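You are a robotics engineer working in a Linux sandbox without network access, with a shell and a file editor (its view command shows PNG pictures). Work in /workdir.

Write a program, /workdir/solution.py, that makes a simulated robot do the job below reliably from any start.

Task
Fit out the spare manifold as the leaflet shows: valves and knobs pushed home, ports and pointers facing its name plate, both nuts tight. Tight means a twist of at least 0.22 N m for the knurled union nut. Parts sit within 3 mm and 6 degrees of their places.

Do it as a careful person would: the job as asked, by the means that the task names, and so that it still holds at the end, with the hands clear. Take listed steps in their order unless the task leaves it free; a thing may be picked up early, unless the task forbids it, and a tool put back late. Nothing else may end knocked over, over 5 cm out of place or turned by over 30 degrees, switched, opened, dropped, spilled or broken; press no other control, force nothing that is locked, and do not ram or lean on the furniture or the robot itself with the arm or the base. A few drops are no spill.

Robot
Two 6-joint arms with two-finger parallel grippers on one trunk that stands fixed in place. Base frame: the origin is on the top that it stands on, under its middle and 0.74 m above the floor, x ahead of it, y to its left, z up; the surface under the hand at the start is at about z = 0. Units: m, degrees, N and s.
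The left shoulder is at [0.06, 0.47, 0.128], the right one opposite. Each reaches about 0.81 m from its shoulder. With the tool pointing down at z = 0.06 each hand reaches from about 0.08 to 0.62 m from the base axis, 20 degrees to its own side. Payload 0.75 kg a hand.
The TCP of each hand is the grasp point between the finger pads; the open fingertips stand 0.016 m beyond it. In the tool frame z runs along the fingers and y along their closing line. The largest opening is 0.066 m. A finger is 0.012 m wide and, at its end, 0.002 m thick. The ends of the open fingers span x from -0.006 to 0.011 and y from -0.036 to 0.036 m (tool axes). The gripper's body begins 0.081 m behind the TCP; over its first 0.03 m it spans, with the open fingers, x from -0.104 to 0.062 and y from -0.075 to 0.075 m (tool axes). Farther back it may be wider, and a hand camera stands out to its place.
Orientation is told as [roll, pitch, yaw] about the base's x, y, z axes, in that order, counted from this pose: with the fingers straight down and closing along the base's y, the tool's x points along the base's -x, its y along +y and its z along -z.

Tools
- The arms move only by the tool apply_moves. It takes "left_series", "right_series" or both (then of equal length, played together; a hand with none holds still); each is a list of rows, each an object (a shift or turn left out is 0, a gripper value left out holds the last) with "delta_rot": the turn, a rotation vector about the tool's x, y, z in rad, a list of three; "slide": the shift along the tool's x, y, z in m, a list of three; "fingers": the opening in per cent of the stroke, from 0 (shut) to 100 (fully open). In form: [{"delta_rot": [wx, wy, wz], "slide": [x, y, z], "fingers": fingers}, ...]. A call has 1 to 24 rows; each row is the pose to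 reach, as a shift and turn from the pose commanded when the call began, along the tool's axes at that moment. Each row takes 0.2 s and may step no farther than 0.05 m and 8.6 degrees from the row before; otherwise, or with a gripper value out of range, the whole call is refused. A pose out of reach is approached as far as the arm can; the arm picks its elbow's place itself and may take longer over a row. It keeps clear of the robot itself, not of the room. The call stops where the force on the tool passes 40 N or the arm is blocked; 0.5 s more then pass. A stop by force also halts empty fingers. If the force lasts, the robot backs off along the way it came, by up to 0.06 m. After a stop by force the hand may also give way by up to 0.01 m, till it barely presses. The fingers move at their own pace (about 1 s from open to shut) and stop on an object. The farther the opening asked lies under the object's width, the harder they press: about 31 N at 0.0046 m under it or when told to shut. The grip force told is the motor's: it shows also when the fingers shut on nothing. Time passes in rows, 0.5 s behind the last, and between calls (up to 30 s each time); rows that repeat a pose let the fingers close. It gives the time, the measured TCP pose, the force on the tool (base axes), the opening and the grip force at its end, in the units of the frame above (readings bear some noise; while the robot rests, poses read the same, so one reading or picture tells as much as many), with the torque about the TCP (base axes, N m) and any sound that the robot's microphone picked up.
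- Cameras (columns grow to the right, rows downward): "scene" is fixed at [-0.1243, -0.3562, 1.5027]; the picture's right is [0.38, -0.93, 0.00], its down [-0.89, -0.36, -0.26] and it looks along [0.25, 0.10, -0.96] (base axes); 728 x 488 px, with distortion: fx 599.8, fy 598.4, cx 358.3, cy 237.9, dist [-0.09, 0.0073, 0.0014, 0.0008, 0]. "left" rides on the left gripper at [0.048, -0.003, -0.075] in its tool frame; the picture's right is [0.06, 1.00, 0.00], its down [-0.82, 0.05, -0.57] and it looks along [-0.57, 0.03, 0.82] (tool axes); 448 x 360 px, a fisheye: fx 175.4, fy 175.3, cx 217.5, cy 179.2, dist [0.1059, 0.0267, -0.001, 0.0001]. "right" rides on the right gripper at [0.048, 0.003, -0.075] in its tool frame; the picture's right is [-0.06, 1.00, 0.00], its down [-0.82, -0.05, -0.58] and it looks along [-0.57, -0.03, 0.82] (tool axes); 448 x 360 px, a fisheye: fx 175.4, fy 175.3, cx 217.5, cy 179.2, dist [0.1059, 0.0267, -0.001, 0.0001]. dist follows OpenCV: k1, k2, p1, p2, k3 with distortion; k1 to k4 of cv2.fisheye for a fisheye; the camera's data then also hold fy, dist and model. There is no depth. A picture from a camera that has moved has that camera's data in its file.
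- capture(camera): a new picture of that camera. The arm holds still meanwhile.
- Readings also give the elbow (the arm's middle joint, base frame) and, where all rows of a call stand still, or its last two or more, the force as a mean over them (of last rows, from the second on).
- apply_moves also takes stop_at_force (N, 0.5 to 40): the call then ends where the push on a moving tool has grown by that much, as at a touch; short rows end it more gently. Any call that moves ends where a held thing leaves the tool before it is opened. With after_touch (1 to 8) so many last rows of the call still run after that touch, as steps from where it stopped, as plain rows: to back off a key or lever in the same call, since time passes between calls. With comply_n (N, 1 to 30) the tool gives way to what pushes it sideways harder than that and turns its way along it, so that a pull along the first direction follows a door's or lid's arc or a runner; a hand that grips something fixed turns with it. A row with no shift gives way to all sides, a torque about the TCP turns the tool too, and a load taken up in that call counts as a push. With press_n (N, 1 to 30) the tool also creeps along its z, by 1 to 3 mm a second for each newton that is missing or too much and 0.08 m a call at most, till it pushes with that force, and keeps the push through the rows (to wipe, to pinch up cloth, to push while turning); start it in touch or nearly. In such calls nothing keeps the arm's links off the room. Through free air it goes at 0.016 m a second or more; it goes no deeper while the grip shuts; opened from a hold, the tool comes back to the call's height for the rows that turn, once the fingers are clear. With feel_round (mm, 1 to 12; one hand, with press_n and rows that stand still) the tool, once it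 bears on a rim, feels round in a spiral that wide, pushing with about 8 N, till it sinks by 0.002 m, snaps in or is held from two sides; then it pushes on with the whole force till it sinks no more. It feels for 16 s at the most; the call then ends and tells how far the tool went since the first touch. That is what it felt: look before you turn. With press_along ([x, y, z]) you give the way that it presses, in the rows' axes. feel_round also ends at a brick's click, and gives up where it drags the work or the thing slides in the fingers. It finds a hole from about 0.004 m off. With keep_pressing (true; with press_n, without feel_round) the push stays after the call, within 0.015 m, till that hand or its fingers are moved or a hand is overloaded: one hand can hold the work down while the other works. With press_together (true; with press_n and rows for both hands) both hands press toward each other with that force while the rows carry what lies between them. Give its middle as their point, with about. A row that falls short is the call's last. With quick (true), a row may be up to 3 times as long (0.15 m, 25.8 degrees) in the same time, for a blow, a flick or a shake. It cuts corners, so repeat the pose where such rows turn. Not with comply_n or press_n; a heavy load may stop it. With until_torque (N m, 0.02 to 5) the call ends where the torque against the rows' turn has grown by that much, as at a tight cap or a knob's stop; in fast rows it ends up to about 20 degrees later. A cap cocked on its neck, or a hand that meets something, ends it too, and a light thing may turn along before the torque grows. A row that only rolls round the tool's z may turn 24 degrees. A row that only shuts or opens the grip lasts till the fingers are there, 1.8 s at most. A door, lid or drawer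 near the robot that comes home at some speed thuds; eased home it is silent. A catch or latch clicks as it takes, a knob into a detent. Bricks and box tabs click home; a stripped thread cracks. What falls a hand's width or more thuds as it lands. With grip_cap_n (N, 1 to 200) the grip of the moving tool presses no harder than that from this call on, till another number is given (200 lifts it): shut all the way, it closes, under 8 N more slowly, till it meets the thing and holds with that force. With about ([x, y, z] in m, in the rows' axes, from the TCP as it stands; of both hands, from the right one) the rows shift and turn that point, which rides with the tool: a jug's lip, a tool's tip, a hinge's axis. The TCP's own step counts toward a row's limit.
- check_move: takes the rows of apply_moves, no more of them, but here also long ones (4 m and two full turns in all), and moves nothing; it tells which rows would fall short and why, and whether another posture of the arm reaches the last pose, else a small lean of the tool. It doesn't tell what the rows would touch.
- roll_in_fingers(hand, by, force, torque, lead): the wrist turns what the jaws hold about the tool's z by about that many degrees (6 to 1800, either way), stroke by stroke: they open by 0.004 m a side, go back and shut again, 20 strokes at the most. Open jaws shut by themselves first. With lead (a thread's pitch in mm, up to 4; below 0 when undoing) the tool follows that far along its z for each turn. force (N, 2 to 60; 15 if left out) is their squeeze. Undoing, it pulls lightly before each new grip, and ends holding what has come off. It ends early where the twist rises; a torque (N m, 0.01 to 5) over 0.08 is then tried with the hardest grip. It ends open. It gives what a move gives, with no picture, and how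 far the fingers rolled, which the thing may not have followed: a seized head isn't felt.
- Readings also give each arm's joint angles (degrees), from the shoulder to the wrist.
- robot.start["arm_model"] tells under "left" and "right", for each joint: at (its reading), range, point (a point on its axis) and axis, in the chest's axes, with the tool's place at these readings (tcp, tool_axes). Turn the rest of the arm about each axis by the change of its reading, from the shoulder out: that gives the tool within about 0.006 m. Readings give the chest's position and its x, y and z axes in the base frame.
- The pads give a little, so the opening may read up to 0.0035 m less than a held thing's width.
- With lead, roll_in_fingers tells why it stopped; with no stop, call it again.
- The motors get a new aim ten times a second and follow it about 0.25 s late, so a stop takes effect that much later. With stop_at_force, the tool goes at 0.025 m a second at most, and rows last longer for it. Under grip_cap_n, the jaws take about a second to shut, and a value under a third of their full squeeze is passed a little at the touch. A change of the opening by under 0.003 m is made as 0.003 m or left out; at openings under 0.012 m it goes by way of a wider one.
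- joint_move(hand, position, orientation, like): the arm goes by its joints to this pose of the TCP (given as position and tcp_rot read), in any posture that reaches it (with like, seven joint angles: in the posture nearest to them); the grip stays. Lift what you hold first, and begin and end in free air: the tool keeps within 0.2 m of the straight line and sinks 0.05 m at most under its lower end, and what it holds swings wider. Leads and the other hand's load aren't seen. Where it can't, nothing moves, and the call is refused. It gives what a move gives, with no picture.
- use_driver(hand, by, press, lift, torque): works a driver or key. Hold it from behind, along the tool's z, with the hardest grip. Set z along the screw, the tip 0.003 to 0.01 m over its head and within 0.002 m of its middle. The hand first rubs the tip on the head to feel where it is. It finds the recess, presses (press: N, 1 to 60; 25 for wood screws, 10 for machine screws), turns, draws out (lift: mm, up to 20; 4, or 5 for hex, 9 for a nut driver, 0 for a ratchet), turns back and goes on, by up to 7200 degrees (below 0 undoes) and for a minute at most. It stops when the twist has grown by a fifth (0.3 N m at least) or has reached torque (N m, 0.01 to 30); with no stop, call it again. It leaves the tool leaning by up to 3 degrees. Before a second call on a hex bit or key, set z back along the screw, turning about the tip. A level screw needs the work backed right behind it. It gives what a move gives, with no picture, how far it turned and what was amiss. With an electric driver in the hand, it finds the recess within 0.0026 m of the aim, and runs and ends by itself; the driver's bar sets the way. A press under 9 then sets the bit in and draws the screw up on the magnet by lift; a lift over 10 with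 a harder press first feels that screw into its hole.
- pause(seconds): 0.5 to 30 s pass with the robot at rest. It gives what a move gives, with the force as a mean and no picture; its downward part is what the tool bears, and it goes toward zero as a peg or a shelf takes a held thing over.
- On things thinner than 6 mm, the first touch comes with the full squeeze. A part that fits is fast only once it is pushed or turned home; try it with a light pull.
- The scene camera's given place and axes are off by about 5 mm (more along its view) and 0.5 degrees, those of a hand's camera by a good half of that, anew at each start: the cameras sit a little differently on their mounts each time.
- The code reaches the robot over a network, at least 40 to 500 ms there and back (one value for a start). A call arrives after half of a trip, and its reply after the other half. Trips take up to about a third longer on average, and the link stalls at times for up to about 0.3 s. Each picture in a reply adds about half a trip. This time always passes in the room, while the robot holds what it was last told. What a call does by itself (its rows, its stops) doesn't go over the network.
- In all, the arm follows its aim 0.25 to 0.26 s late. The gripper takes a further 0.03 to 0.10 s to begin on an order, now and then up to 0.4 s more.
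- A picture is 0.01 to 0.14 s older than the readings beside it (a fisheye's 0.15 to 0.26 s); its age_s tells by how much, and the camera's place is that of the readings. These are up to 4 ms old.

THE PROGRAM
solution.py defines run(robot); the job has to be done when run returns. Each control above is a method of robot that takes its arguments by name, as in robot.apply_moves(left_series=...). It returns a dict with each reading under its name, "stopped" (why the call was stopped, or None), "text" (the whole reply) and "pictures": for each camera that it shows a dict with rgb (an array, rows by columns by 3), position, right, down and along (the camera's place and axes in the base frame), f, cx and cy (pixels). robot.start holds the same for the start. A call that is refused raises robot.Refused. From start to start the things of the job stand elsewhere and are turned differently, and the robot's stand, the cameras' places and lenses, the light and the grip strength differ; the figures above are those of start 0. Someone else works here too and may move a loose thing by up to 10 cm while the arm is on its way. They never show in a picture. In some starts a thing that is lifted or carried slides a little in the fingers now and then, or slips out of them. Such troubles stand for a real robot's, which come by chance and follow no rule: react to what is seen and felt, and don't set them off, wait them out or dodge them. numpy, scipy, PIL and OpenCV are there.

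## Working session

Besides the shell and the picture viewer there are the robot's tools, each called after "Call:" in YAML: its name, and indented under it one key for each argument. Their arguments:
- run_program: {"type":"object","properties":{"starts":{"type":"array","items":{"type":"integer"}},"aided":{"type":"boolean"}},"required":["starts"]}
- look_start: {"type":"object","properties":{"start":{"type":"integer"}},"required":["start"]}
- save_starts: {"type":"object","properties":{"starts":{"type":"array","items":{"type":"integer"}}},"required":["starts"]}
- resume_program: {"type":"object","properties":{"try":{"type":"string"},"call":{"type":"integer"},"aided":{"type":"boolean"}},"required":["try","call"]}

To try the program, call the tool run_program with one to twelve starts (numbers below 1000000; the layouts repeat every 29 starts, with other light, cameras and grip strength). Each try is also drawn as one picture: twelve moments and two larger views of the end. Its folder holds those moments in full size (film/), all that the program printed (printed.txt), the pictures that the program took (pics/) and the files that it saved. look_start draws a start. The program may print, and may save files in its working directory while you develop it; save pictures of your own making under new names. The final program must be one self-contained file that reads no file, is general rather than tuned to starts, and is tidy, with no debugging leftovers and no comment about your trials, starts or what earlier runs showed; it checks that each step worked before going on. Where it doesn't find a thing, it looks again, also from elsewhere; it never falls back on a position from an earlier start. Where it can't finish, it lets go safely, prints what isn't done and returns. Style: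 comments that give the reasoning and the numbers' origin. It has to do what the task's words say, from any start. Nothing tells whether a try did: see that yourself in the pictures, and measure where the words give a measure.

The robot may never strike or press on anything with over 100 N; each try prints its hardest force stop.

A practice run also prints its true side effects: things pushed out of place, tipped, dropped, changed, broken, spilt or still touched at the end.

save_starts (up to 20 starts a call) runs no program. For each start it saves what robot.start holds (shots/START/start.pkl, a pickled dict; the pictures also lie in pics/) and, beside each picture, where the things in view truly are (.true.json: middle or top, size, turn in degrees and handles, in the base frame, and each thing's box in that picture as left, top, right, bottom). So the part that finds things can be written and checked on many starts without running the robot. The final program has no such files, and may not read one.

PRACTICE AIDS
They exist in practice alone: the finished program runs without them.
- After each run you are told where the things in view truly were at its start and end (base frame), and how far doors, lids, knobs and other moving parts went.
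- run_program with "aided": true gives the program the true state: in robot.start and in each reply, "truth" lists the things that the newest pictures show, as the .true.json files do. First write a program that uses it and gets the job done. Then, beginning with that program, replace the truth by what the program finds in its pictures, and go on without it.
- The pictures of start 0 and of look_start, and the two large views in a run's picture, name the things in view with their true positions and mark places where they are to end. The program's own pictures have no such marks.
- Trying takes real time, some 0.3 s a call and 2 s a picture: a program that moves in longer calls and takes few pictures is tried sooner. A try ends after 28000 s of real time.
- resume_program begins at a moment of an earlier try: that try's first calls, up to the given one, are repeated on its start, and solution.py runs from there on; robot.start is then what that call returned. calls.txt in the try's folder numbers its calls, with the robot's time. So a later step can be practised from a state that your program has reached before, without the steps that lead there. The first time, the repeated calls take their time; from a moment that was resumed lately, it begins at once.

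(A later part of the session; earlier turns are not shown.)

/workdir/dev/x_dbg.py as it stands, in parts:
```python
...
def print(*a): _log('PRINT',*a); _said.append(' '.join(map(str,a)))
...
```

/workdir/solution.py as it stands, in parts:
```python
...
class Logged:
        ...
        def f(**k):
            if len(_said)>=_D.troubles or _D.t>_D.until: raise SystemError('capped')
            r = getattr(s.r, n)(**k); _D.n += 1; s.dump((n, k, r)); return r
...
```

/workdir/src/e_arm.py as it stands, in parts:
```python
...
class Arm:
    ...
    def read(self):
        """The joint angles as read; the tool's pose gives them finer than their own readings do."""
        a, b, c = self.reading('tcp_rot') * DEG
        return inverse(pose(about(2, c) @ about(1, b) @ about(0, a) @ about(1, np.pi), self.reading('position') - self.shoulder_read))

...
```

```bash
cd /workdir; cat src/d_view.py; ls -la /tmp/c0.pkl /tmp/c1.pkl
```

```text
# ---------------------------------------------------------------------------------------------
# Pictures, and fitting a shape's edges to them.
# ---------------------------------------------------------------------------------------------

class View:
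    """One picture with its lens. pose is the camera's: x right, y down, z along the view."""

    def __init__(self, picture):
        self.rgb = picture['rgb']
        u, _, v = np.linalg.svd(np.array([picture['right'], picture['down'], picture['along']], float).T)
        self.pose = pose(u @ v, picture['position'])
        self.focal = np.array([picture['f'], picture['fy']], np.float32)
        self.centre = np.array([picture['cx'], picture['cy']], np.float32)
        self.dist = [float(k) for k in picture['dist']]
        self.fisheye = picture['model'] == 'fisheye'
        self.arms = []                                           # the arms as they stood in it
        self.clear = np.zeros(self.rgb.shape[:2], np.uint8)      # 1 where the room can be seen
        self.clear[3:-3, 3:-3] = 1
        if self.fisheye:                                         # black beyond 228 px from the middle
            rows, columns = np.indices(self.clear.shape)
            self.clear[np.hypot(columns - self.centre[0], rows - self.centre[1]) > 218] = 0

    @property
    def eye(self):
        return self.pose[:3, 3]

    def pixels(self, X):
        """Where points given in the camera's axes show."""
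        x, y, z, k = X[..., 0], X[..., 1], X[..., 2], self.dist
        if self.fisheye:
            r = np.maximum(np.sqrt(x * x + y * y), 1e-9)
            t = np.arctan2(r, z)
            s = t * t
            scale = t * (1 + s * (k[0] + s * (k[1] + s * (k[2] + s * k[3])))) / r
            a, b = x * scale, y * scale
        else:
            x, y = x / z, y / z
            s = x * x + y * y
            scale = 1 + s * (k[0] + s * (k[1] + s * k[4]))
            a = x * scale + 2 * k[2] * x * y + k[3] * (s + 2 * x * x)
            b = y * scale + 2 * k[3] * x * y + k[2] * (s + 2 * y * y)
        return np.stack([a, b], -1) * self.focal + self.centre

    def project(self, points):
        return self.pixels(apply(inv(self.pose), points))

    def rays(self, uv):
        """The directions, in the room, in which these pixels look."""
        m = (np.asarray(uv, float) - self.centre) / self.focal
        if self.fisheye:
            r = np.maximum(norm(m), 1e-9)[..., None]
            t = np.linspace(0, 1.5, 300)
            t = np.interp(r, t * np.polyval([*self.dist[3::-1], 1], t * t), t)
            X = np.concatenate([m / r * np.sin(t), np.cos(t)], -1)
        else:
            X = np.concatenate([m, np.ones_like(m[..., :1])], -1)
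            for _ in range(6):
                X[..., :2] += m - (self.pixels(X) - self.centre) / self.focal
        return unit(X) @ self.pose[:3, :3].T

    def shows(self, uv):
        return sample(self.clear, uv, cv2.INTER_NEAREST) > 0

    @functools.lru_cache(maxsize=6)
    def slopes(self):
        """The slopes of the light across and down, and the gain that turns them into grey levels.
        The lens blurs light, not grey levels, so only the squared picture is steepest at an edge's true place."""
        light = cv2.GaussianBlur(np.square(self.rgb, dtype=np.float32), (0, 0), 0.6)
        gain = 0.5 / np.sqrt(light @ np.full(3, 1 / 3, np.float32) + 100)
        return cv2.Scharr(light, -1, 1, 0, scale=1 / 32), cv2.Scharr(light, -1, 0, 1, scale=1 / 32), gain

    def tones(self):
        """Logarithms of red over green, blue over green and brightness, counted from the grey bench."""
        r, g, b = cv2.split(np.log(cv2.GaussianBlur(self.rgb.astype(np.float32), (0, 0), 0.5) + 6))
        bright = (self.clear > 0) & (g >= np.percentile(g[self.clear > 0][::7], 40))
        # The colour casts stay within these bounds; the blue board and the green table don't.
        grey = bright & (abs(b - r) < 0.27) & (r + b - 2 * g > -0.2)
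        return [tone - np.median(tone[grey if grey.any() else bright][::7]) for tone in (r - g, b - g, g)]

    def paints(self):
        """For each paint and pixel, how well the two agree (0 to 255); steel has no colour of its own."""
        red, blue, light = self.tones()
        is_red = ramp(red, 0.15, 0.35) * ramp(blue + 1.3 * red, -0.2, 0)
        is_blue = ramp(blue - red, 0.55, 0.75)
        is_cream = ramp(-blue, 0.06, 0.13) * ramp(blue, -0.7, -0.5) * ramp(red, -0.1, -0.04) * (1 - is_red)
        is_dark = ramp(-light, 0.7, 1.1) * ramp(abs(blue - red), 0.35, 0.2)
        layers = [is_dark, is_red, is_blue, is_cream]
        return (255 * np.array([1 - np.max(layers, 0), *layers])).astype(np.uint8)

    def paint_at(self, paint, uv):
        return sample(self.paints[paint], uv) / np.float32(255)


def sample(image, uv, how=cv2.INTER_LINEAR):
    """The image's values at an array of pixel places of any shape; 0 outside."""
    flat = np.asarray(uv, np.float32).reshape(-1, 2)
    padded = np.zeros((len(flat) // 256 + 1, 256, 2), np.float32)
    padded.reshape(-1, 2)[:len(flat)] = flat.clip(-9, 9999)
    values = cv2.remap(image, padded, None, how).reshape(-1, *image.shape[2:])
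    return values[:len(flat)].reshape(np.shape(uv)[:-1] + image.shape[2:])


class Edges:
    """The edges of a thing that a view should show, and the image edges near each."""

    def __init__(self, view, thing, others=(), gap=2.0):
        self.view, self.to_camera = view, inv(view.pose) @ thing.pose
        P, tangents, outward, paint = thing.shape.edges(inv(self.to_camera)[:3, 3])
        uv, in_room = view.pixels(apply(self.to_camera, P)), apply(thing.pose, P)
        keep = np.flatnonzero(view.shows(uv))
        keep = keep[~hidden([thing], view.eye, in_room[keep], -0.25 * MM)]
        keep = keep[np.unique(np.floor(uv[keep] / gap) @ [1, 4096], return_index=True)[1]]
        keep = keep[~hidden([*others, *view.arms], view.eye, in_room[keep], 1.2 * MM)]
        self.points, self.paint, self.uv = P[keep], paint[keep].astype(int), uv[keep]
        self.outline = np.any(outward[keep] != 0, 1)
        # How each point's pixel moves with the point, along the thing's three axes.
        moved = view.pixels(apply(self.to_camera, self.points[:, None] + 1e-5 * np.eye(3)))
        motion = (moved - self.uv[:, None]) / 1e-5
        self.normals = unit(np.einsum('ni,nij->nj', tangents[keep], motion))[:, ::-1] * [1, -1]
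        across = np.einsum('nij,nj->ni', motion, self.normals)
        side = np.where(np.sum(across * outward[keep], 1) < 0, -1, 1)[:, None]
        self.normals *= side
        self.jacobian = np.c_[across, np.cross(self.points, across)] * side    # px across the edge for a unit step

    def search(self, reach, count=4):
        """The strongest image edges within reach across each edge: offsets (px) and strengths (0 to 1)."""
        offsets = np.arange(-reach - 0.5, reach + 0.75, 0.5)
        uv = self.uv[:, None] + offsets[:, None] * self.normals[:, None]
        gx, gy, gain = (sample(image, uv, cv2.INTER_CUBIC) for image in self.view.slopes())
        across = np.sum((gx * self.normals[:, :1, None] + gy * self.normals[:, 1:, None]) ** 2, -1) / 3
        aligned = across / (np.sum(gx * gx + gy * gy, -1) / 3 + 1e-6)
        g = np.sqrt(across)
        before, here, after = g[:, :-2], g[:, 1:-1], g[:, 2:]
        # Grain makes slopes of 1 to 2 grey levels a pixel; from 10 on an edge counts nearly in full.
        contrast = (here * gain[:, 1:-1]) ** 2
        strength = contrast / (contrast + 5.0 ** 2) * aligned[:, 1:-1] ** 3
        strength *= (here >= before) & (here > after) & self.view.shows(uv[:, 1:-1])
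        places = offsets[1:-1] + 0.25 * (before - after) / np.minimum(before - 2 * here + after, -1e-6)
        best = np.argsort(-strength, 1)[:, :count]
        strength = np.take_along_axis(strength, best, 1)
        return np.where(strength > 0, np.take_along_axis(places, best, 1), 0), strength

    def by_colour(self, offsets):
        """Rates image edges: a painted part's outline has that paint inside, and less of it outside."""
        weights = np.ones(offsets.shape)
        for paint in set(self.paint[self.outline]) - {STEEL}:
            these = self.outline & (self.paint == paint)
            uv, normals = self.uv[these, None], self.normals[these, None]
            inside, outside = (self.view.paint_at(paint, uv + (offsets[these, :, None] + px) * normals) for px in (-1.7, 2.2))
            weights[these] = 0.1 + 0.9 * ramp(inside - outside, 0, 0.4)
        return weights


EDGE_NOISE = 1.2   # px; some 0.3 px at each point, but neighbours err alike


def fit(views, thing, stiffness, reaches=(8, 4, 2), others=(), prior=None):
    """A copy of the thing, moved till its edges lie on those of the pictures.

    stiffness is the information matrix of the pose prior (the thing's if left out), in its own axes.
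    The copy tells the share of its edge points that found an edge, and the pictures' information matrix.
    """
    prior = thing.pose if prior is None else prior
    thing = thing.at(thing.pose)
    for reach in reaches:
        thing.share, thing.information, gathered = 0.0, np.zeros((6, 6)), []
        for view in views:
            edges = Edges(view, thing, others, gap=2.0 if reach < 5 else 3.0)
            if len(edges.points) >= 8:
                offsets, strength = edges.search(reach)
                if thing.kind in SHAPES:
                    strength *= edges.by_colour(offsets)
                gathered.append((edges.jacobian, offsets, strength))
        if not gathered:
            break
        J, offsets, strength = (np.concatenate(arrays) for arrays in zip(*gathered))
        pull, step = stiffness @ step_between(thing.pose, prior), np.zeros(6)
        # Each point is drawn to the image edges near it, within a window that narrows as the pose settles.
        for sigma in np.geomspace(reach / 2, max(0.5, reach / 5), 8):
            likely = strength * np.exp(-0.5 * ((offsets - (J @ step)[:, None]) / sigma) ** 2)
            total = likely.sum(1)
            found, sure = (likely * offsets).sum(1) / (total + 1e-12), total / (total + 0.12)
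            weight = sure / max(EDGE_NOISE, sigma) ** 2
            thing.information = J.T @ (J * weight[:, None])
            step = np.linalg.solve(thing.information + stiffness, J.T @ (weight * found) + pull)
        thing.pose, thing.share = nudged(thing.pose, step), sure.mean()
    return thing


@functools.lru_cache(maxsize=3)
def edge_maps(view):
    """For eight directions, how near each pixel is to an edge across that direction."""
    gx, gy, gain = view.slopes()
    xx, xy, yy = ((a * b) @ np.full(3, 1 / 3, np.float32) * gain ** 2 for a, b in ((gx, gx), (gx, gy), (gy, gy)))
    maps = []
    for phi in np.arange(8) * np.pi / 8:
        c, s = np.float32(np.cos(phi)), np.float32(np.sin(phi))
        across = c * c * xx + 2 * c * s * xy + s * s * yy
        strength = across / (across + 6.0 ** 2) * np.square(np.square(across / (xx + yy + 1e-6))) * view.clear
        maps.append(cv2.GaussianBlur(cv2.dilate(strength, np.ones((3, 3))), (0, 0), 2))
    return np.array(maps)


def sweep(views, thing, pivot, spread, others=(), count=3000):
    """Copies of the thing worth fitting, best first: it is tried at random steps of that spread in the axes of pivot."""
    prepared = []
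    for view in views:
        edges = Edges(view, thing, others, gap=7.0)
        bins = np.round(heading(edges.normals) * 8 / np.pi).astype(int) % 8
        # Long parallel edges would outvote the few that fix the place along them.
        weight = (np.bincount(bins, minlength=8)[bins] + 10.0) ** -0.5
        prepared.append((view, apply(inv(pivot) @ thing.pose, edges.points), bins, weight, edge_maps(view)))

    def rate(steps):
        poses = pose(about(2, steps[:, 5]) @ about(1, steps[:, 4]) @ about(0, steps[:, 3]), steps[:, :3])
        score = 0
        for view, points, bins, weight, maps in prepared:
            T = (inv(view.pose) @ pivot @ poses).astype(np.float32)
            uv = view.pixels(points.astype(np.float32) @ T[:, :3, :3].transpose(0, 2, 1) + T[:, None, :3, 3])
            uv = np.round(uv.clip(0, np.float32(maps.shape[:0:-1]) - 1)).astype(int)
            score = score + maps[bins, uv[..., 1], uv[..., 0]] @ weight
        return score, poses

    random = np.random.default_rng(0)
    steps = random.normal(size=(count, 6)) * spread
    steps = steps[np.argsort(-np.concatenate([rate(some)[0] for some in np.array_split(steps, count // 500)]))[:8]]
    for scale in (0.25, 0.12, 0.06):
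        tries = steps[:, None] + random.normal(size=(len(steps), 60, 6)) * spread * scale
        tries[:, 0] = steps
        steps = tries[np.arange(len(steps)), rate(tries.reshape(-1, 6))[0].reshape(len(steps), -1).argmax(1)]
    scores, poses = rate(steps)
    return [thing.at(pivot @ T @ inv(pivot) @ thing.pose) for T in poses[np.argsort(-scores)]]


def best_of(fitted):
    return max(fitted, key=lambda thing: thing.share)


def loosely(thing, mm, degrees):
    """The information matrix for a thing whose middle and turn are known so well in the room's axes."""
    return known_to(mm, degrees, shift(*-thing.middle) @ thing.pose)
-rw-r--r-- 1 agent agent 190861 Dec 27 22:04 /tmp/c0.pkl
-rw-r--r-- 1 agent agent 192101 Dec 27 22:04 /tmp/c1.pkl
```

```bash
cd /workdir; cat src/g_find.py; cat dev/t26.py
```

```text
# ---------------------------------------------------------------------------------------------
# Finding loose parts: guesses from a map of the bench, then a fit of each guess to the pictures.
# ---------------------------------------------------------------------------------------------

COUNTS = {'valve': 4, 'nut': 2, 'knob': 4, 'plug': 1, 'ring': 2, 'nipple': 1}
SURE = {'valve': 0.5, 'nut': 0.42, 'knob': 0.33, 'plug': 0.48, 'ring': 0.42, 'nipple': 0.46}
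CELL = 2 * MM                                  # of the map
LEVELS = (12 * MM, 40 * MM)                    # the middles of lying parts, and of standing or raised ones


def grounded(part):
    """The part's pose with its middle over the origin and its lowest point on the bench."""
    return shift(*-part.middle[:2], -apply(part.pose, part.shape.marks[:, :3])[:, 2].min()) @ part.pose


def resting(kind, tilt, roll):
    """An upright knob rests on its head, with its stem in a hole."""
    T = grounded(Thing(kind, SHAPES[kind], pitch(tilt * DEG) @ yaw(roll * DEG)))
    return shift(z=-STEM_LENGTH * MM * (kind == 'knob' and not tilt)) @ T


# The ways in which each part can rest: its axis' tilt and its roll about that axis, in degrees,
# and what it costs to put it down so, since it might roll or topple.
RESTS = {kind: [(resting(kind, tilt, roll), cost) for tilt, roll, cost in ways] for kind, ways in {
    'ring': [(0, 0, 0)], 'plug': [(0, 0, 0), (101, 0, 1.5)], 'nipple': [(0, 0, 0), (101, 0, 1.5)],
    'nut': [(0, 0, 0), (90, 0, 3), (180, 0, np.inf)],
    'valve': [(90, 90, 0), (90, -90, 0), (0, 0, np.inf), (180, 0, np.inf)],
    'knob': [(90, 62, 0), (90, -62, 0), (90, 180, np.inf), (180, 0, np.inf), (0, 0, np.inf)]}.items()}


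def is_round(kind):
    return kind not in ('valve', 'knob')


@functools.cache
def templates(kind):
    """For each rest and every 15 degrees: the pose, and for each paint a kernel that matches it on the map."""
    shape = SHAPES[kind]
    half = int(norm(shape.bounds[1]) / CELL) + 4
    cells = np.dstack([*np.mgrid[-half:half + 1, -half:half + 1] * CELL, np.zeros((2 * half + 1,) * 2)])
    made = []
    for rest, _ in RESTS[kind]:
        eye = apply(inv(rest), EZ)
        seen = shape.paints_seen(eye, unit(apply(inv(rest), cells.reshape(-1, 3)) - eye)).reshape(cells.shape[:2])
        kernels = {}
        for paint in set(seen[seen > STEEL]) or {STEEL}:
            inside = (seen == paint).astype(np.float32)
            around = cv2.dilate(inside, cv2.getStructuringElement(cv2.MORPH_ELLIPSE, (9, 9)))
            around -= cv2.dilate(inside, np.ones((3, 3)))
            # The knob's small pointer shows less surely than its body.
            weight = 1 if kind != 'knob' else 0.35 if paint == RED else 0.65
            kernels[paint] = weight * (inside / inside.sum() - around / around.sum())
        for degrees in range(0, 1 if is_round(kind) and abs(rest[2, 2]) > 0.99 else 360, 15):
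            M = cv2.getRotationMatrix2D((half, half), degrees, 1)
            made.append((yaw(degrees * DEG) @ rest, {paint: cv2.warpAffine(k, M, k.shape) for paint, k in kernels.items()}))
    return made


def open_to_level(view, level, things):
    """1 for the pixels whose rays come down to that level unhindered."""
    rows, columns = view.clear.shape
    uv = np.dstack(np.meshgrid(np.arange(1.5, columns, 4), np.arange(1.5, rows, 4)))
    rays = view.rays(uv.reshape(-1, 2))
    depths = first_hits([*things, *view.arms], view.eye, rays, 2 * MM)
    free = view.eye[2] + np.minimum(depths, 9) * rays[:, 2] < level
    return view.clear * cv2.resize(free.reshape(uv.shape[:2]).astype(np.uint8), (columns, rows), interpolation=cv2.INTER_NEAREST)


def widened(mask, cells):
    return cv2.dilate(mask.astype(np.uint8), cv2.getStructuringElement(cv2.MORPH_ELLIPSE, (2 * cells + 1,) * 2)) > 0


class BenchMap:
    """The paints of several views, laid onto one level; the layer for steel holds fine contrast."""

    def __init__(self, views, low, high, level, things):
        x, y = np.meshgrid(*(np.arange(a, b, CELL) for a, b in zip(low, high)), indexing='ij')
        self.points = np.dstack([x, y, np.full(x.shape, level)]).astype(np.float32)
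        self.paints, self.seen = np.zeros((5, *x.shape), np.float32), np.zeros(x.shape, np.float32)
        for view in views:
            sight = self.points - view.eye.astype(np.float32)
            squares = np.einsum('ijk,ijk->ij', sight, sight)
            steep = np.nonzero((sight[..., 2] ** 2 > 0.3 * squares) & (sight @ view.pose[:3, 2] > 0))
            uv = view.project(self.points[steep])
            # Near and steep views count most; the latter show a tall thing where it stands.
            weight = sample(open_to_level(view, level, things), uv, cv2.INTER_NEAREST) * (sight[steep][:, 2] ** 2 / squares[steep]) ** 3
            weight *= (view.focal[0] / 500) ** 2 / squares[steep]
            gx, gy, gain = view.slopes()
            contrast = np.sqrt((gx * gx + gy * gy) @ np.full(3, 1 / 3, np.float32)) * gain
            steel = ramp(contrast, 3, 10) * cv2.erode(view.paints[STEEL], np.ones((5, 5)))
            for layer, image in zip(self.paints, (steel, *view.paints[1:])):
                layer[steep] += weight * sample(image, uv) / 255
            self.seen[steep] += weight
        self.paints /= self.seen + 0.01
        # The outlines of the known things have contrast too; the manifold's plate has lettering, and is dark itself.
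        outlines = self.cells(np.vstack([apply(thing.pose, thing.shape.marks[:, :3]) for thing in things if thing.kind == 'board']
                                        + [np.zeros((0, 3))]))
        plate = (abs(x) < 0.047) & (abs(y) < 0.198)
        self.paints[STEEL, widened(outlines, 3) | widened(self.seen < 0.01, 5) | widened(plate, 2)] = 0
        self.paints[DARK, plate] *= level > LEVELS[0]
        self.taken = np.zeros(x.shape, bool)
        for thing in things:
            if thing.kind in SHAPES:
                self.erase(thing)

    def cells(self, points):
        """A mask of the cells under these points."""
        edges = (np.arange(n + 1) * CELL + low - CELL / 2 for n, low in zip(self.seen.shape, self.points[0, 0]))
        return np.histogram2d(points[:, 0], points[:, 1], list(edges))[0] > 0

    def erase(self, part):
        covered = widened(self.cells(part.skin), 3)
        self.taken |= covered
        self.paints[STEEL, widened(covered, 3)] = 0
        for paint in set(part.shape.skin[:, 3].astype(int)):
            self.paints[paint, covered] = 0

    def guesses(self, kinds):
        """The places that look most like one of those parts, one by one; for each, a few unlike poses."""
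        made = [(kind, *template) for kind in kinds for template in templates(kind)]
        scores = [sum(cv2.filter2D(self.paints[paint], -1, kernel) for paint, kernel in kernels.items()).astype(np.float16)
                  for _, _, kernels in made]
        best = np.zeros(self.seen.shape, np.float32)
        for score in scores:
            np.maximum(best, score, out=best)
        while (best := best * ~self.taken).max() > 0.1:          # parts score from 0.15 on
            i, j = np.unravel_index(best.argmax(), best.shape)
            near = np.s_[max(i - 4, 0):i + 5, max(j - 4, 0):j + 5]
            found = []
            for k in np.argsort([-score[near].max() for score in scores]):
                kind, T = made[k][0], shift(*self.points[near].reshape(-1, 3)[scores[k][near].argmax(), :2]) @ made[k][1]
                axes, like = [2] if is_round(kind) else [0, 2], [guess.pose for guess in found if guess.kind == kind]
                # A standing part is always worth a try: seen from the side, it is smeared on the map.
                if (len(like) < 4 or abs(T[2, 2]) > 0.99 and is_round(kind)) and all(
                        angle_between(T[:3, axes].T, other[:3, axes].T).max() > 35 * DEG for other in like):
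                    found.append(Thing(kind, SHAPES[kind], T))
            yield found
            cv2.circle(best, (int(j), int(i)), 14 if 'valve' in kinds else 10, 0, -1)


def visible(view, part, others):
    """The share of the part that nothing hides from the view."""
    points = part.skin[::5]
    shown = view.shows(view.project(points)) & ((points - view.eye) @ view.pose[:3, 2] > 0)
    return np.mean(shown & ~hidden([*others, *view.arms], view.eye, points)) if shown.any() else 0.0


def sharpest(views, part, others, count=3):
    """The views that show the part largest and most of it."""
    sizes = [view.focal[0] / norm(part.middle - view.eye) for view in views]
    rated = [(size * visible(view, part, others) ** 2, view) for size, view in zip(sizes, views) if size > 350]
    rated.sort(key=lambda pair: -pair[0])
    return [view for rating, view in rated[:count] if rating > max(150, 0.4 * rated[0][0])]


def colour_match(view, part, others):
    """How well the paints in and round the part's outline agree with the picture (0 to 1)."""
    corners = view.project(part.skin)
    low, high = corners.min(0) - 5, corners.max(0) + 5
    step = max(1.0, (high - low).max() / 40)
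    uv = np.dstack(np.meshgrid(*(np.arange(a, b, step) for a, b in zip(low, high))))
    rays = view.rays(uv.reshape(-1, 2))
    seen = part.shape.paints_seen(apply(inv(part.pose), view.eye), rays @ part.pose[:3, :3]).reshape(uv.shape[:2])
    depths = first_hits([*others, *view.arms], view.eye, rays, MM).reshape(seen.shape)
    usable = view.shows(uv) & (depths > norm(part.middle - view.eye))
    # Beside the part, a paint may as well belong to a neighbour.
    beside = cv2.dilate((seen >= 0).astype(np.uint8), np.ones((7, 7))) > 0
    beside &= (seen >= 0) | (view.eye[2] + np.minimum(depths, 9) * rays[:, 2].reshape(seen.shape) < 0)
    agree, total = 0.0, 1e-6
    for paint in set(seen[seen > STEEL]) or {STEEL}:
        shown, meant = view.paint_at(paint, uv), seen == paint
        area = usable & (meant if paint == STEEL else beside)
        # A ring's steel middle is all that tells it from a plug's flange.
        bare = 1 - ramp(shown[area & (seen == STEEL) & ~meant].sum() / ((area & (seen == STEEL)).sum() + 1), 0.4, 0.9)
        agree, total = agree + bare * shown[area & meant].sum(), total + np.maximum(shown, meant)[area].sum()
    return agree / total


def rated(views, part, others):
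    """The fitted part with its quality: how well both its edges and its paints match the views."""
    part.quality = part.share * np.mean([colour_match(view, part, others) for view in views] or [0])
    return part


def refit(views, part, others, mm, degrees, reaches=(6, 3, 2)):
    """The part fitted to the views, from a pose that is known so well."""
    rolled = np.diag(spread_of(0, (0, 0, 15 * (part.kind == 'knob'))) ** 2)
    stiffness = np.linalg.inv(np.linalg.inv(loosely(part, mm, degrees)) + rolled)
    part = rated(views, fit(views, part, stiffness, reaches, others), others)
    if part.kind == 'ring' and part.pose[2, 2] < 0:            # both its sides are alike
        part.pose = part.pose @ pitch(np.pi)
    return part


def at_rest(part, things):
    """The part in the nearest of its rests, on the bench or on the board or block that lies under most of it."""
    up = part.pose[2, :3]
    rests = np.array([rest for rest, _ in RESTS[part.kind]])
    # A knob lies at any roll at which its pointer keeps off the bench.
    if is_round(part.kind) or part.kind == 'knob' and up[0] > -0.45:
        rests = rests @ yaw(heading(rests[:, 2]) - heading(up))
    rest = rests[np.argmax(rests[:, 2, :3] @ up)]
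    rested = part.at(pose(part.pose[:3, :3] @ swing(rest[2, :3], up), rest[2, 3] * EZ))
    rested.pose[:2, 3] = (part.middle - rested.middle)[:2]
    heights = np.arange(0, 0.032, 0.5 * MM)
    solid = gaps(rested.skin[::4, None] * (1, 1, 0) + heights[:, None] * EZ, [t for t in things if t.kind not in SHAPES]) < 0
    rested.pose[2, 3] += np.median(np.where(solid[:, -1], 0, (solid * heights).max(1)))
    return rested


def sureness(part):
    """1 for a fit that is just good enough to be trusted."""
    return part.quality / SURE[part.kind]


def shaken(views, guess, others):
    """Fits that begin well away from the guess."""
    tries = sweep(views, guess, shift(*guess.middle), spread_of((7, 7, 3), 16), others, 2000) if views else []
    return [refit(views, part, others, 4, 10, (4, 3, 2)) for part in tries[:3]]


def recognise(views, guesses, others, earlier=None):
    """The best fit of the guesses, which all lie at one place, and of an earlier fit."""
    guesses = [at_rest(guess, others) for guess in guesses + [earlier] * bool(earlier)]
    views = sharpest(views, earlier or guesses[0], others)
    fitted = []

    def add_resting(part):
        fitted.append(refit(views, at_rest(part, others), others, (5, 5, 1), (2, 2, 12)))

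    def add_leaning(part):
        """Only a part that touches something, or was put so, can be out of its rests; such a fit has to be clearly the better one."""
        if part is earlier or gaps(part.skin, others, bench=False).min() < 4 * MM:
            fitted.append(refit(views, part, others, 4, 10))
            fitted[-1].quality *= 0.95

    def best():
        return max(fitted, key=lambda part: sureness(part) * possible(part, others))

    for guess in guesses:
        add_resting(guess)
    for part in [best()] + [earlier] * bool(earlier):
        add_leaning(part)
    for guess in [None, *guesses, None]:
        if 0.3 < sureness(best()) < 1.05:
            for part in shaken(views, guess or best(), others):
                add_resting(part)
                add_leaning(part)
    return best()


def possible(part, others):
    """Whether the part, as fitted, keeps out of the bench and the others; a knob's stem may stand in a hole."""
    solid = part.shape.skin[:, 2] >= 0 if part.kind == 'knob' else slice(None)
    depths = np.minimum(gaps(part.skin, others, bench=False), part.skin[:, 2] + 2 * MM)[solid]
    return np.mean(depths < -2 * MM) < 0.12
"""measure_load on the harvested samples: errors against the truth, in tool axes"""
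import lib
from lib import *
class FA: pass
def samples():
    return [d for f in sorted(glob.glob('/workdir/cache/held_*.pkl')) for d in pickle.load(open(f,'rb'))]
def err(d,P):
    t=d['truth']; p=Thing(d['kind'],SHAPES[d['kind']],d['tool']@P); e=p.middle-t['at']
    if p.kind in('valve','knob') and t.get('tilt',0)<20 and p.pose[2,2]>.9:
        h=(t['yaw']-90)*DEG; e[:2]-=p.shape.bounds[0][0]*(p.pose[:2,0]-(np.cos(h),np.sin(h)))
    return e@d['tool'][:3,:3]*1e3, angle_between(p.pose[:3,2],EZ)/DEG-t.get('tilt',0), e*1e3
def run_all(kinds,S=None):
    out=[]; last=None
    for d in S or samples():
        if d['kind'] not in kinds or not d['truth']: continue
        a=FA(); a.width=d['width']; a.tool=d['tool']; a.grasp=d['grasp']; a.name=d['arm']
        cont=last is not None and np.allclose(last['after'],d['before'])
        a.load=load if cont else Thing(d['kind'],SHAPES[d['kind']],d['before']); load=a.load
        a.sight=sight if cont else None
        v=View(d['view'][0]); v.clear=d['view'][1]; v.tool=d['tool']
        r=FA(); r.fallen=None; r.look=lambda arm:v; r.things=lambda:[MANIFOLD]+[Thing(k,SHAPES[k],T) for k,T in d['things']]
        lib.measure_load(r,a); sight=a.sight; last=d; d['new']=a.load.pose; d['v']=v; d['cont']=cont; out.append(d)
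    return out
def report(R,key='new',show=3.0):
    for kind in SHAPES:
        for name,sel in (('seat',lambda d:d['truth']['at'][2]>.1 and abs(d['truth']['at'][0])<.04 and d['truth'].get('tilt',0)<20),):
            X=[d for d in R if d['kind']==kind and sel(d)]
            if not X: continue
            E=np.array([err(d,d[key])[0] for d in X]); T=np.array([err(d,d[key])[1] for d in X]); H=np.array([norm(err(d,d[key])[2][:2]) for d in X])
            print(kind,name,len(X),'mean',E.mean(0),'sd',E.std(0),'tilt sd %.1f'%T.std(),'horiz rms %.2f >2mm: %d >3mm: %d'%(np.sqrt((H**2).mean()),(H>2).sum(),(H>3).sum()),[(d['run'][-2:],d['n']) for d,h in zip(X,H) if h>show][:8])
if __name__=='__main__':
    R=run_all(sys.argv[1].split(',') if sys.argv[1]!='all' else list(SHAPES)); report(R)
def crop(d,key='new',dots=True,N=240):
    view=d['v']; p=Thing(d['kind'],SHAPES[d['kind']],d['tool']@d[key])
    u=view.project(p.skin); c=(u.min(0)+u.max(0))/2; h=max(30,np.ptp(u,axis=0).max()*.7); s=N/(2*h)
    M=np.array([[s,0,N/2-s*c[0]],[0,s,N/2-s*c[1]]]); im=cv2.warpAffine((255*(view.rgb[...,::-1]/255.)**.7).astype(np.uint8),M,(N,N),flags=cv2.INTER_CUBIC)
    if dots:
        for x in Edges(view,p,gap=3/s*2).uv: cv2.circle(im,tuple(int(v*16) for v in M@np.r_[x,1]),12,(0,255,0),-1,cv2.LINE_AA,4)
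    return im
def show(R,sel,cols=6):
    X=[d for d in R if sel(d)][:24]
    tile([crop(d) for d in X],cols,(240,240),names=['%s:%d %s'%(d['run'][-2:],d['n'],np.round(err(d,d['new'])[0][[0,2]],1)) for d in X])
```

```bash
cd /workdir/dev; cat > t33.py <<'EOF'
import pickle,numpy as np
D=pickle.load(open('/tmp/c0.pkl','rb'))+pickle.load(open('/tmp/c1.pkl','rb'))
print(len(D))
def ev(rule,name):
    out={}
    for slide in (0,1):
        E=[]
        for d in D:
            if d['slide']!=slide: continue
            c=d['c']; k=rule(c)
            e=d['e0'] if k is None else c[k][2]
            E.append(e)
        E=np.array(E); out[slide]='rms %.2f >3:%d >6:%d'%(np.sqrt((E**2).mean()),(E>3).sum(),(E>6).sum())
    print('%-28s'%name,'| none:',out[0],'| slid:',out[1])
def mk(f,first=.9,acc=.8):
    def rule(c):
        k=0
        if c[0][0]<first:
            k=int(np.argmax([f(x,c[0],i) for i,x in enumerate(c)]))
        return k if c[k][0]>acc else None
    return rule
ev(mk(lambda x,g,i:x[0]*(1.15 if i==0 else 1)),'present')
for p in (.25,.5,1):
    ev(mk(lambda x,g,i:x[0]*x[1]**p*(1.15 if i==0 else 1)),'n^%.2f'%p)
for a in (.01,.02,.04):
    ev(mk(lambda x,g,i:x[0]/(1 if i==0 else min(1.6,1.1+a*x[3]))),'dist %.2f'%a)
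    ev(mk(lambda x,g,i:x[0]*x[1]**.5/(1 if i==0 else min(1.6,1.1+a*x[3]))),'dist %.2f n^.5'%a)
for first in (1.0,1.1,1.3):
    ev(mk(lambda x,g,i:x[0]*x[1]**.5*(1.15 if i==0 else 1),first),'n^.5 first %.1f'%first)
for acc in (.6,.7,.9):
    ev(mk(lambda x,g,i:x[0]*x[1]**.5*(1.15 if i==0 else 1),.9,acc),'n^.5 acc %.1f'%acc)
EOF
python t33.py
```

```text
1268
present                      | none: rms 0.98 >3:7 >6:2 | slid: rms 4.37 >3:158 >6:86
n^0.25                       | none: rms 0.98 >3:7 >6:2 | slid: rms 4.34 >3:158 >6:85
n^0.50                       | none: rms 0.98 >3:7 >6:2 | slid: rms 4.34 >3:158 >6:85
n^1.00                       | none: rms 0.89 >3:7 >6:1 | slid: rms 4.31 >3:157 >6:84
dist 0.01                    | none: rms 0.98 >3:7 >6:2 | slid: rms 4.37 >3:158 >6:86
dist 0.01 n^.5               | none: rms 0.98 >3:7 >6:2 | slid: rms 4.33 >3:158 >6:85
dist 0.02                    | none: rms 0.98 >3:7 >6:2 | slid: rms 4.40 >3:159 >6:87
dist 0.02 n^.5               | none: rms 0.89 >3:7 >6:1 | slid: rms 4.38 >3:160 >6:87
dist 0.04                    | none: rms 0.89 >3:7 >6:1 | slid: rms 4.49 >3:164 >6:92
dist 0.04 n^.5               | none: rms 0.89 >3:7 >6:1 | slid: rms 4.48 >3:162 >6:90
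n^.5 first 1.0               | none: rms 0.98 >3:7 >6:2 | slid: rms 4.28 >3:153 >6:83
n^.5 first 1.1               | none: rms 0.98 >3:7 >6:2 | slid: rms 4.21 >3:142 >6:79
n^.5 first 1.3               | none: rms 0.98 >3:7 >6:2 | slid: rms 4.06 >3:127 >6:70
n^.5 acc 0.6                 | none: rms 1.13 >3:12 >6:5 | slid: rms 4.17 >3:155 >6:80
n^.5 acc 0.7                 | none: rms 1.08 >3:11 >6:4 | slid: rms 4.11 >3:155 >6:80
n^.5 acc 0.9                 | none: rms 0.98 >3:6 >6:2 | slid: rms 4.50 >3:162 >6:92
```

```bash
cd /workdir/dev; cat >> t33.py <<'EOF'
print()
rule=mk(lambda x,g,i:x[0]*x[1]**.5*(1.15 if i==0 else 1),1.3)
for kind in ('ring','nipple','plug','nut','valve','knob'):
    X=[d for d in D if d['kind']==kind and d['slide']]
    G=[d for d in D if d['kind']==kind and not d['slide']]
    o=np.array([min(x[2] for x in d['c']) for d in X]); 
    p=np.array([ (lambda k:d['e0'] if k is None else d['c'][k][2])(mk(lambda x,g,i:x[0]*(1.15 if i==0 else 1))(d['c'])) for d in X])
    r=np.array([ (lambda k:d['e0'] if k is None else d['c'][k][2])(rule(d['c'])) for d in X])
    s=np.array([d['c'][0][0] for d in G])
    print(kind,len(X),'e0 med %.1f'%np.median([d['e0'] for d in X]),'oracle>3: %d present>3: %d new>3: %d'%((o>3).sum(),(p>3).sum(),(r>3).sum()),'sureness unslid pct',np.round(np.percentile(s,[2,10,50,90]),2))
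print([ (d['kind'],d['run'],d['n'],np.round(d['c'],2).tolist()) for d in D if not d['slide'] and (lambda k:k is not None and d['c'][k][2]>3)(rule(d['c']))])
EOF
python t33.py | tail -8 | cut -c1-1500
```

```text
ring 82 e0 med 5.2 oracle>3: 4 present>3: 12 new>3: 5 sureness unslid pct [1.14 1.29 1.49 1.71]
nipple 47 e0 med 8.1 oracle>3: 15 present>3: 23 new>3: 22 sureness unslid pct [0.62 0.74 1.05 1.46]
plug 38 e0 med 8.3 oracle>3: 11 present>3: 13 new>3: 13 sureness unslid pct [0.71 0.9  1.28 1.57]
nut 71 e0 med 6.8 oracle>3: 8 present>3: 10 new>3: 8 sureness unslid pct [1.05 1.14 1.31 1.77]
valve 184 e0 med 8.7 oracle>3: 13 present>3: 37 new>3: 30 sureness unslid pct [0.53 1.09 1.42 1.59]
knob 212 e0 med 6.9 oracle>3: 26 present>3: 63 new>3: 49 sureness unslid pct [1.46 1.58 1.9  2.18]
[('nut', '022_start29', 315, [[1.31, 151.0, 3.9, 4.18], [1.32, 154.0, 3.95, 4.24], [1.28, 149.0, 4.08, 4.36], [1.32, 154.0, 3.96, 4.24]]), ('knob', '024_start59', 735, [[1.35, 129.0, 4.9, 6.66], [1.43, 102.0, 4.81, 6.3], [1.44, 101.0, 4.81, 6.29], [1.43, 99.0, 4.79, 6.25]]), ('nipple', '024_start65', 181, [[0.62, 134.0, 2.03, 1.67], [1.17, 92.0, 11.06, 11.74], [0.65, 123.0, 16.56, 16.97], [1.24, 91.0, 11.07, 11.76]]), ('knob', '022_start35', 754, [[1.69, 97.0, 5.84, 5.75], [1.72, 90.0, 6.78, 6.57], [1.66, 92.0, 6.82, 6.62], [1.68, 90.0, 8.59, 8.2]]), ('plug', '024_start63', 142, [[0.84, 123.0, 3.9, 3.33], [0.86, 131.0, 5.25, 4.69], [0.83, 127.0, 3.79, 3.26], [0.86, 131.0, 5.12, 4.56]]), ('knob', '024_start63', 727, [[1.45, 100.0, 4.29, 6.29], [1.48, 99.0, 6.13, 8.24], [1.83, 126.0, 0.89, 1.99], [1.72, 127.0, 3.4, 3.18]]), ('nipple', '024_start65', 184, [[0.85, 130.0, 3.54, 1.69], [1.29, 99.0, 11.13, 10.73], [0.88, 137.0, 0.48, 4.91], [0.87, 134.0, 1.12, 3.73]])]
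```

```bash
cd /workdir/dev; cat > t34.py <<'EOF'
exec(open('t33.py').read().split("ev(mk")[0])
for first in (1.3,1.6,9):
  for p in (.5,1):
    for b,a in ((1.15,0),(1.05,.02),(1.1,.02),(1.05,.03)):
        ev(mk(lambda x,g,i:x[0]*x[1]**p/(1 if i==0 else min(1.6,b+a*x[3])),first),'f %.1f p %.1f %.2f+%.2f'%(first,p,b,a))
EOF
python t34.py
```

```text
1268
f 1.3 p 0.5 1.15+0.00        | none: rms 0.98 >3:7 >6:2 | slid: rms 4.06 >3:127 >6:70
f 1.3 p 0.5 1.05+0.02        | none: rms 0.98 >3:7 >6:2 | slid: rms 4.16 >3:133 >6:74
f 1.3 p 0.5 1.10+0.02        | none: rms 0.89 >3:7 >6:1 | slid: rms 4.19 >3:137 >6:75
f 1.3 p 0.5 1.05+0.03        | none: rms 0.89 >3:7 >6:1 | slid: rms 4.25 >3:139 >6:77
f 1.3 p 1.0 1.15+0.00        | none: rms 1.11 >3:9 >6:3 | slid: rms 4.04 >3:124 >6:68
f 1.3 p 1.0 1.05+0.02        | none: rms 0.89 >3:7 >6:1 | slid: rms 4.08 >3:129 >6:69
f 1.3 p 1.0 1.10+0.02        | none: rms 0.89 >3:7 >6:1 | slid: rms 4.18 >3:134 >6:73
f 1.3 p 1.0 1.05+0.03        | none: rms 0.78 >3:7 >6:0 | slid: rms 4.28 >3:140 >6:78
f 1.6 p 0.5 1.15+0.00        | none: rms 0.97 >3:6 >6:2 | slid: rms 3.91 >3:109 >6:59
f 1.6 p 0.5 1.05+0.02        | none: rms 0.97 >3:6 >6:2 | slid: rms 4.01 >3:115 >6:63
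f 1.6 p 0.5 1.10+0.02        | none: rms 0.87 >3:6 >6:1 | slid: rms 4.05 >3:119 >6:65
f 1.6 p 0.5 1.05+0.03        | none: rms 0.87 >3:6 >6:1 | slid: rms 4.11 >3:121 >6:67
f 1.6 p 1.0 1.15+0.00        | none: rms 1.11 >3:9 >6:3 | slid: rms 3.89 >3:105 >6:57
f 1.6 p 1.0 1.05+0.02        | none: rms 0.89 >3:7 >6:1 | slid: rms 3.95 >3:113 >6:59
f 1.6 p 1.0 1.10+0.02        | none: rms 0.87 >3:6 >6:1 | slid: rms 4.06 >3:117 >6:64
f 1.6 p 1.0 1.05+0.03        | none: rms 0.77 >3:6 >6:0 | slid: rms 4.16 >3:124 >6:70
f 9.0 p 0.5 1.15+0.00        | none: rms 0.97 >3:6 >6:2 | slid: rms 3.90 >3:106 >6:59
f 9.0 p 0.5 1.05+0.02        | none: rms 0.97 >3:6 >6:2 | slid: rms 4.00 >3:112 >6:63
f 9.0 p 0.5 1.10+0.02        | none: rms 0.87 >3:6 >6:1 | slid: rms 4.04 >3:117 >6:65
f 9.0 p 0.5 1.05+0.03        | none: rms 0.87 >3:6 >6:1 | slid: rms 4.10 >3:119 >6:67
f 9.0 p 1.0 1.15+0.00        | none: rms 1.11 >3:9 >6:3 | slid: rms 3.88 >3:102 >6:57
f 9.0 p 1.0 1.05+0.02        | none: rms 0.89 >3:7 >6:1 | slid: rms 3.94 >3:110 >6:59
f 9.0 p 1.0 1.10+0.02        | none: rms 0.87 >3:6 >6:1 | slid: rms 4.06 >3:116 >6:64
f 9.0 p 1.0 1.05+0.03        | none: rms 0.77 >3:6 >6:0 | slid: rms 4.16 >3:123 >6:70
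```

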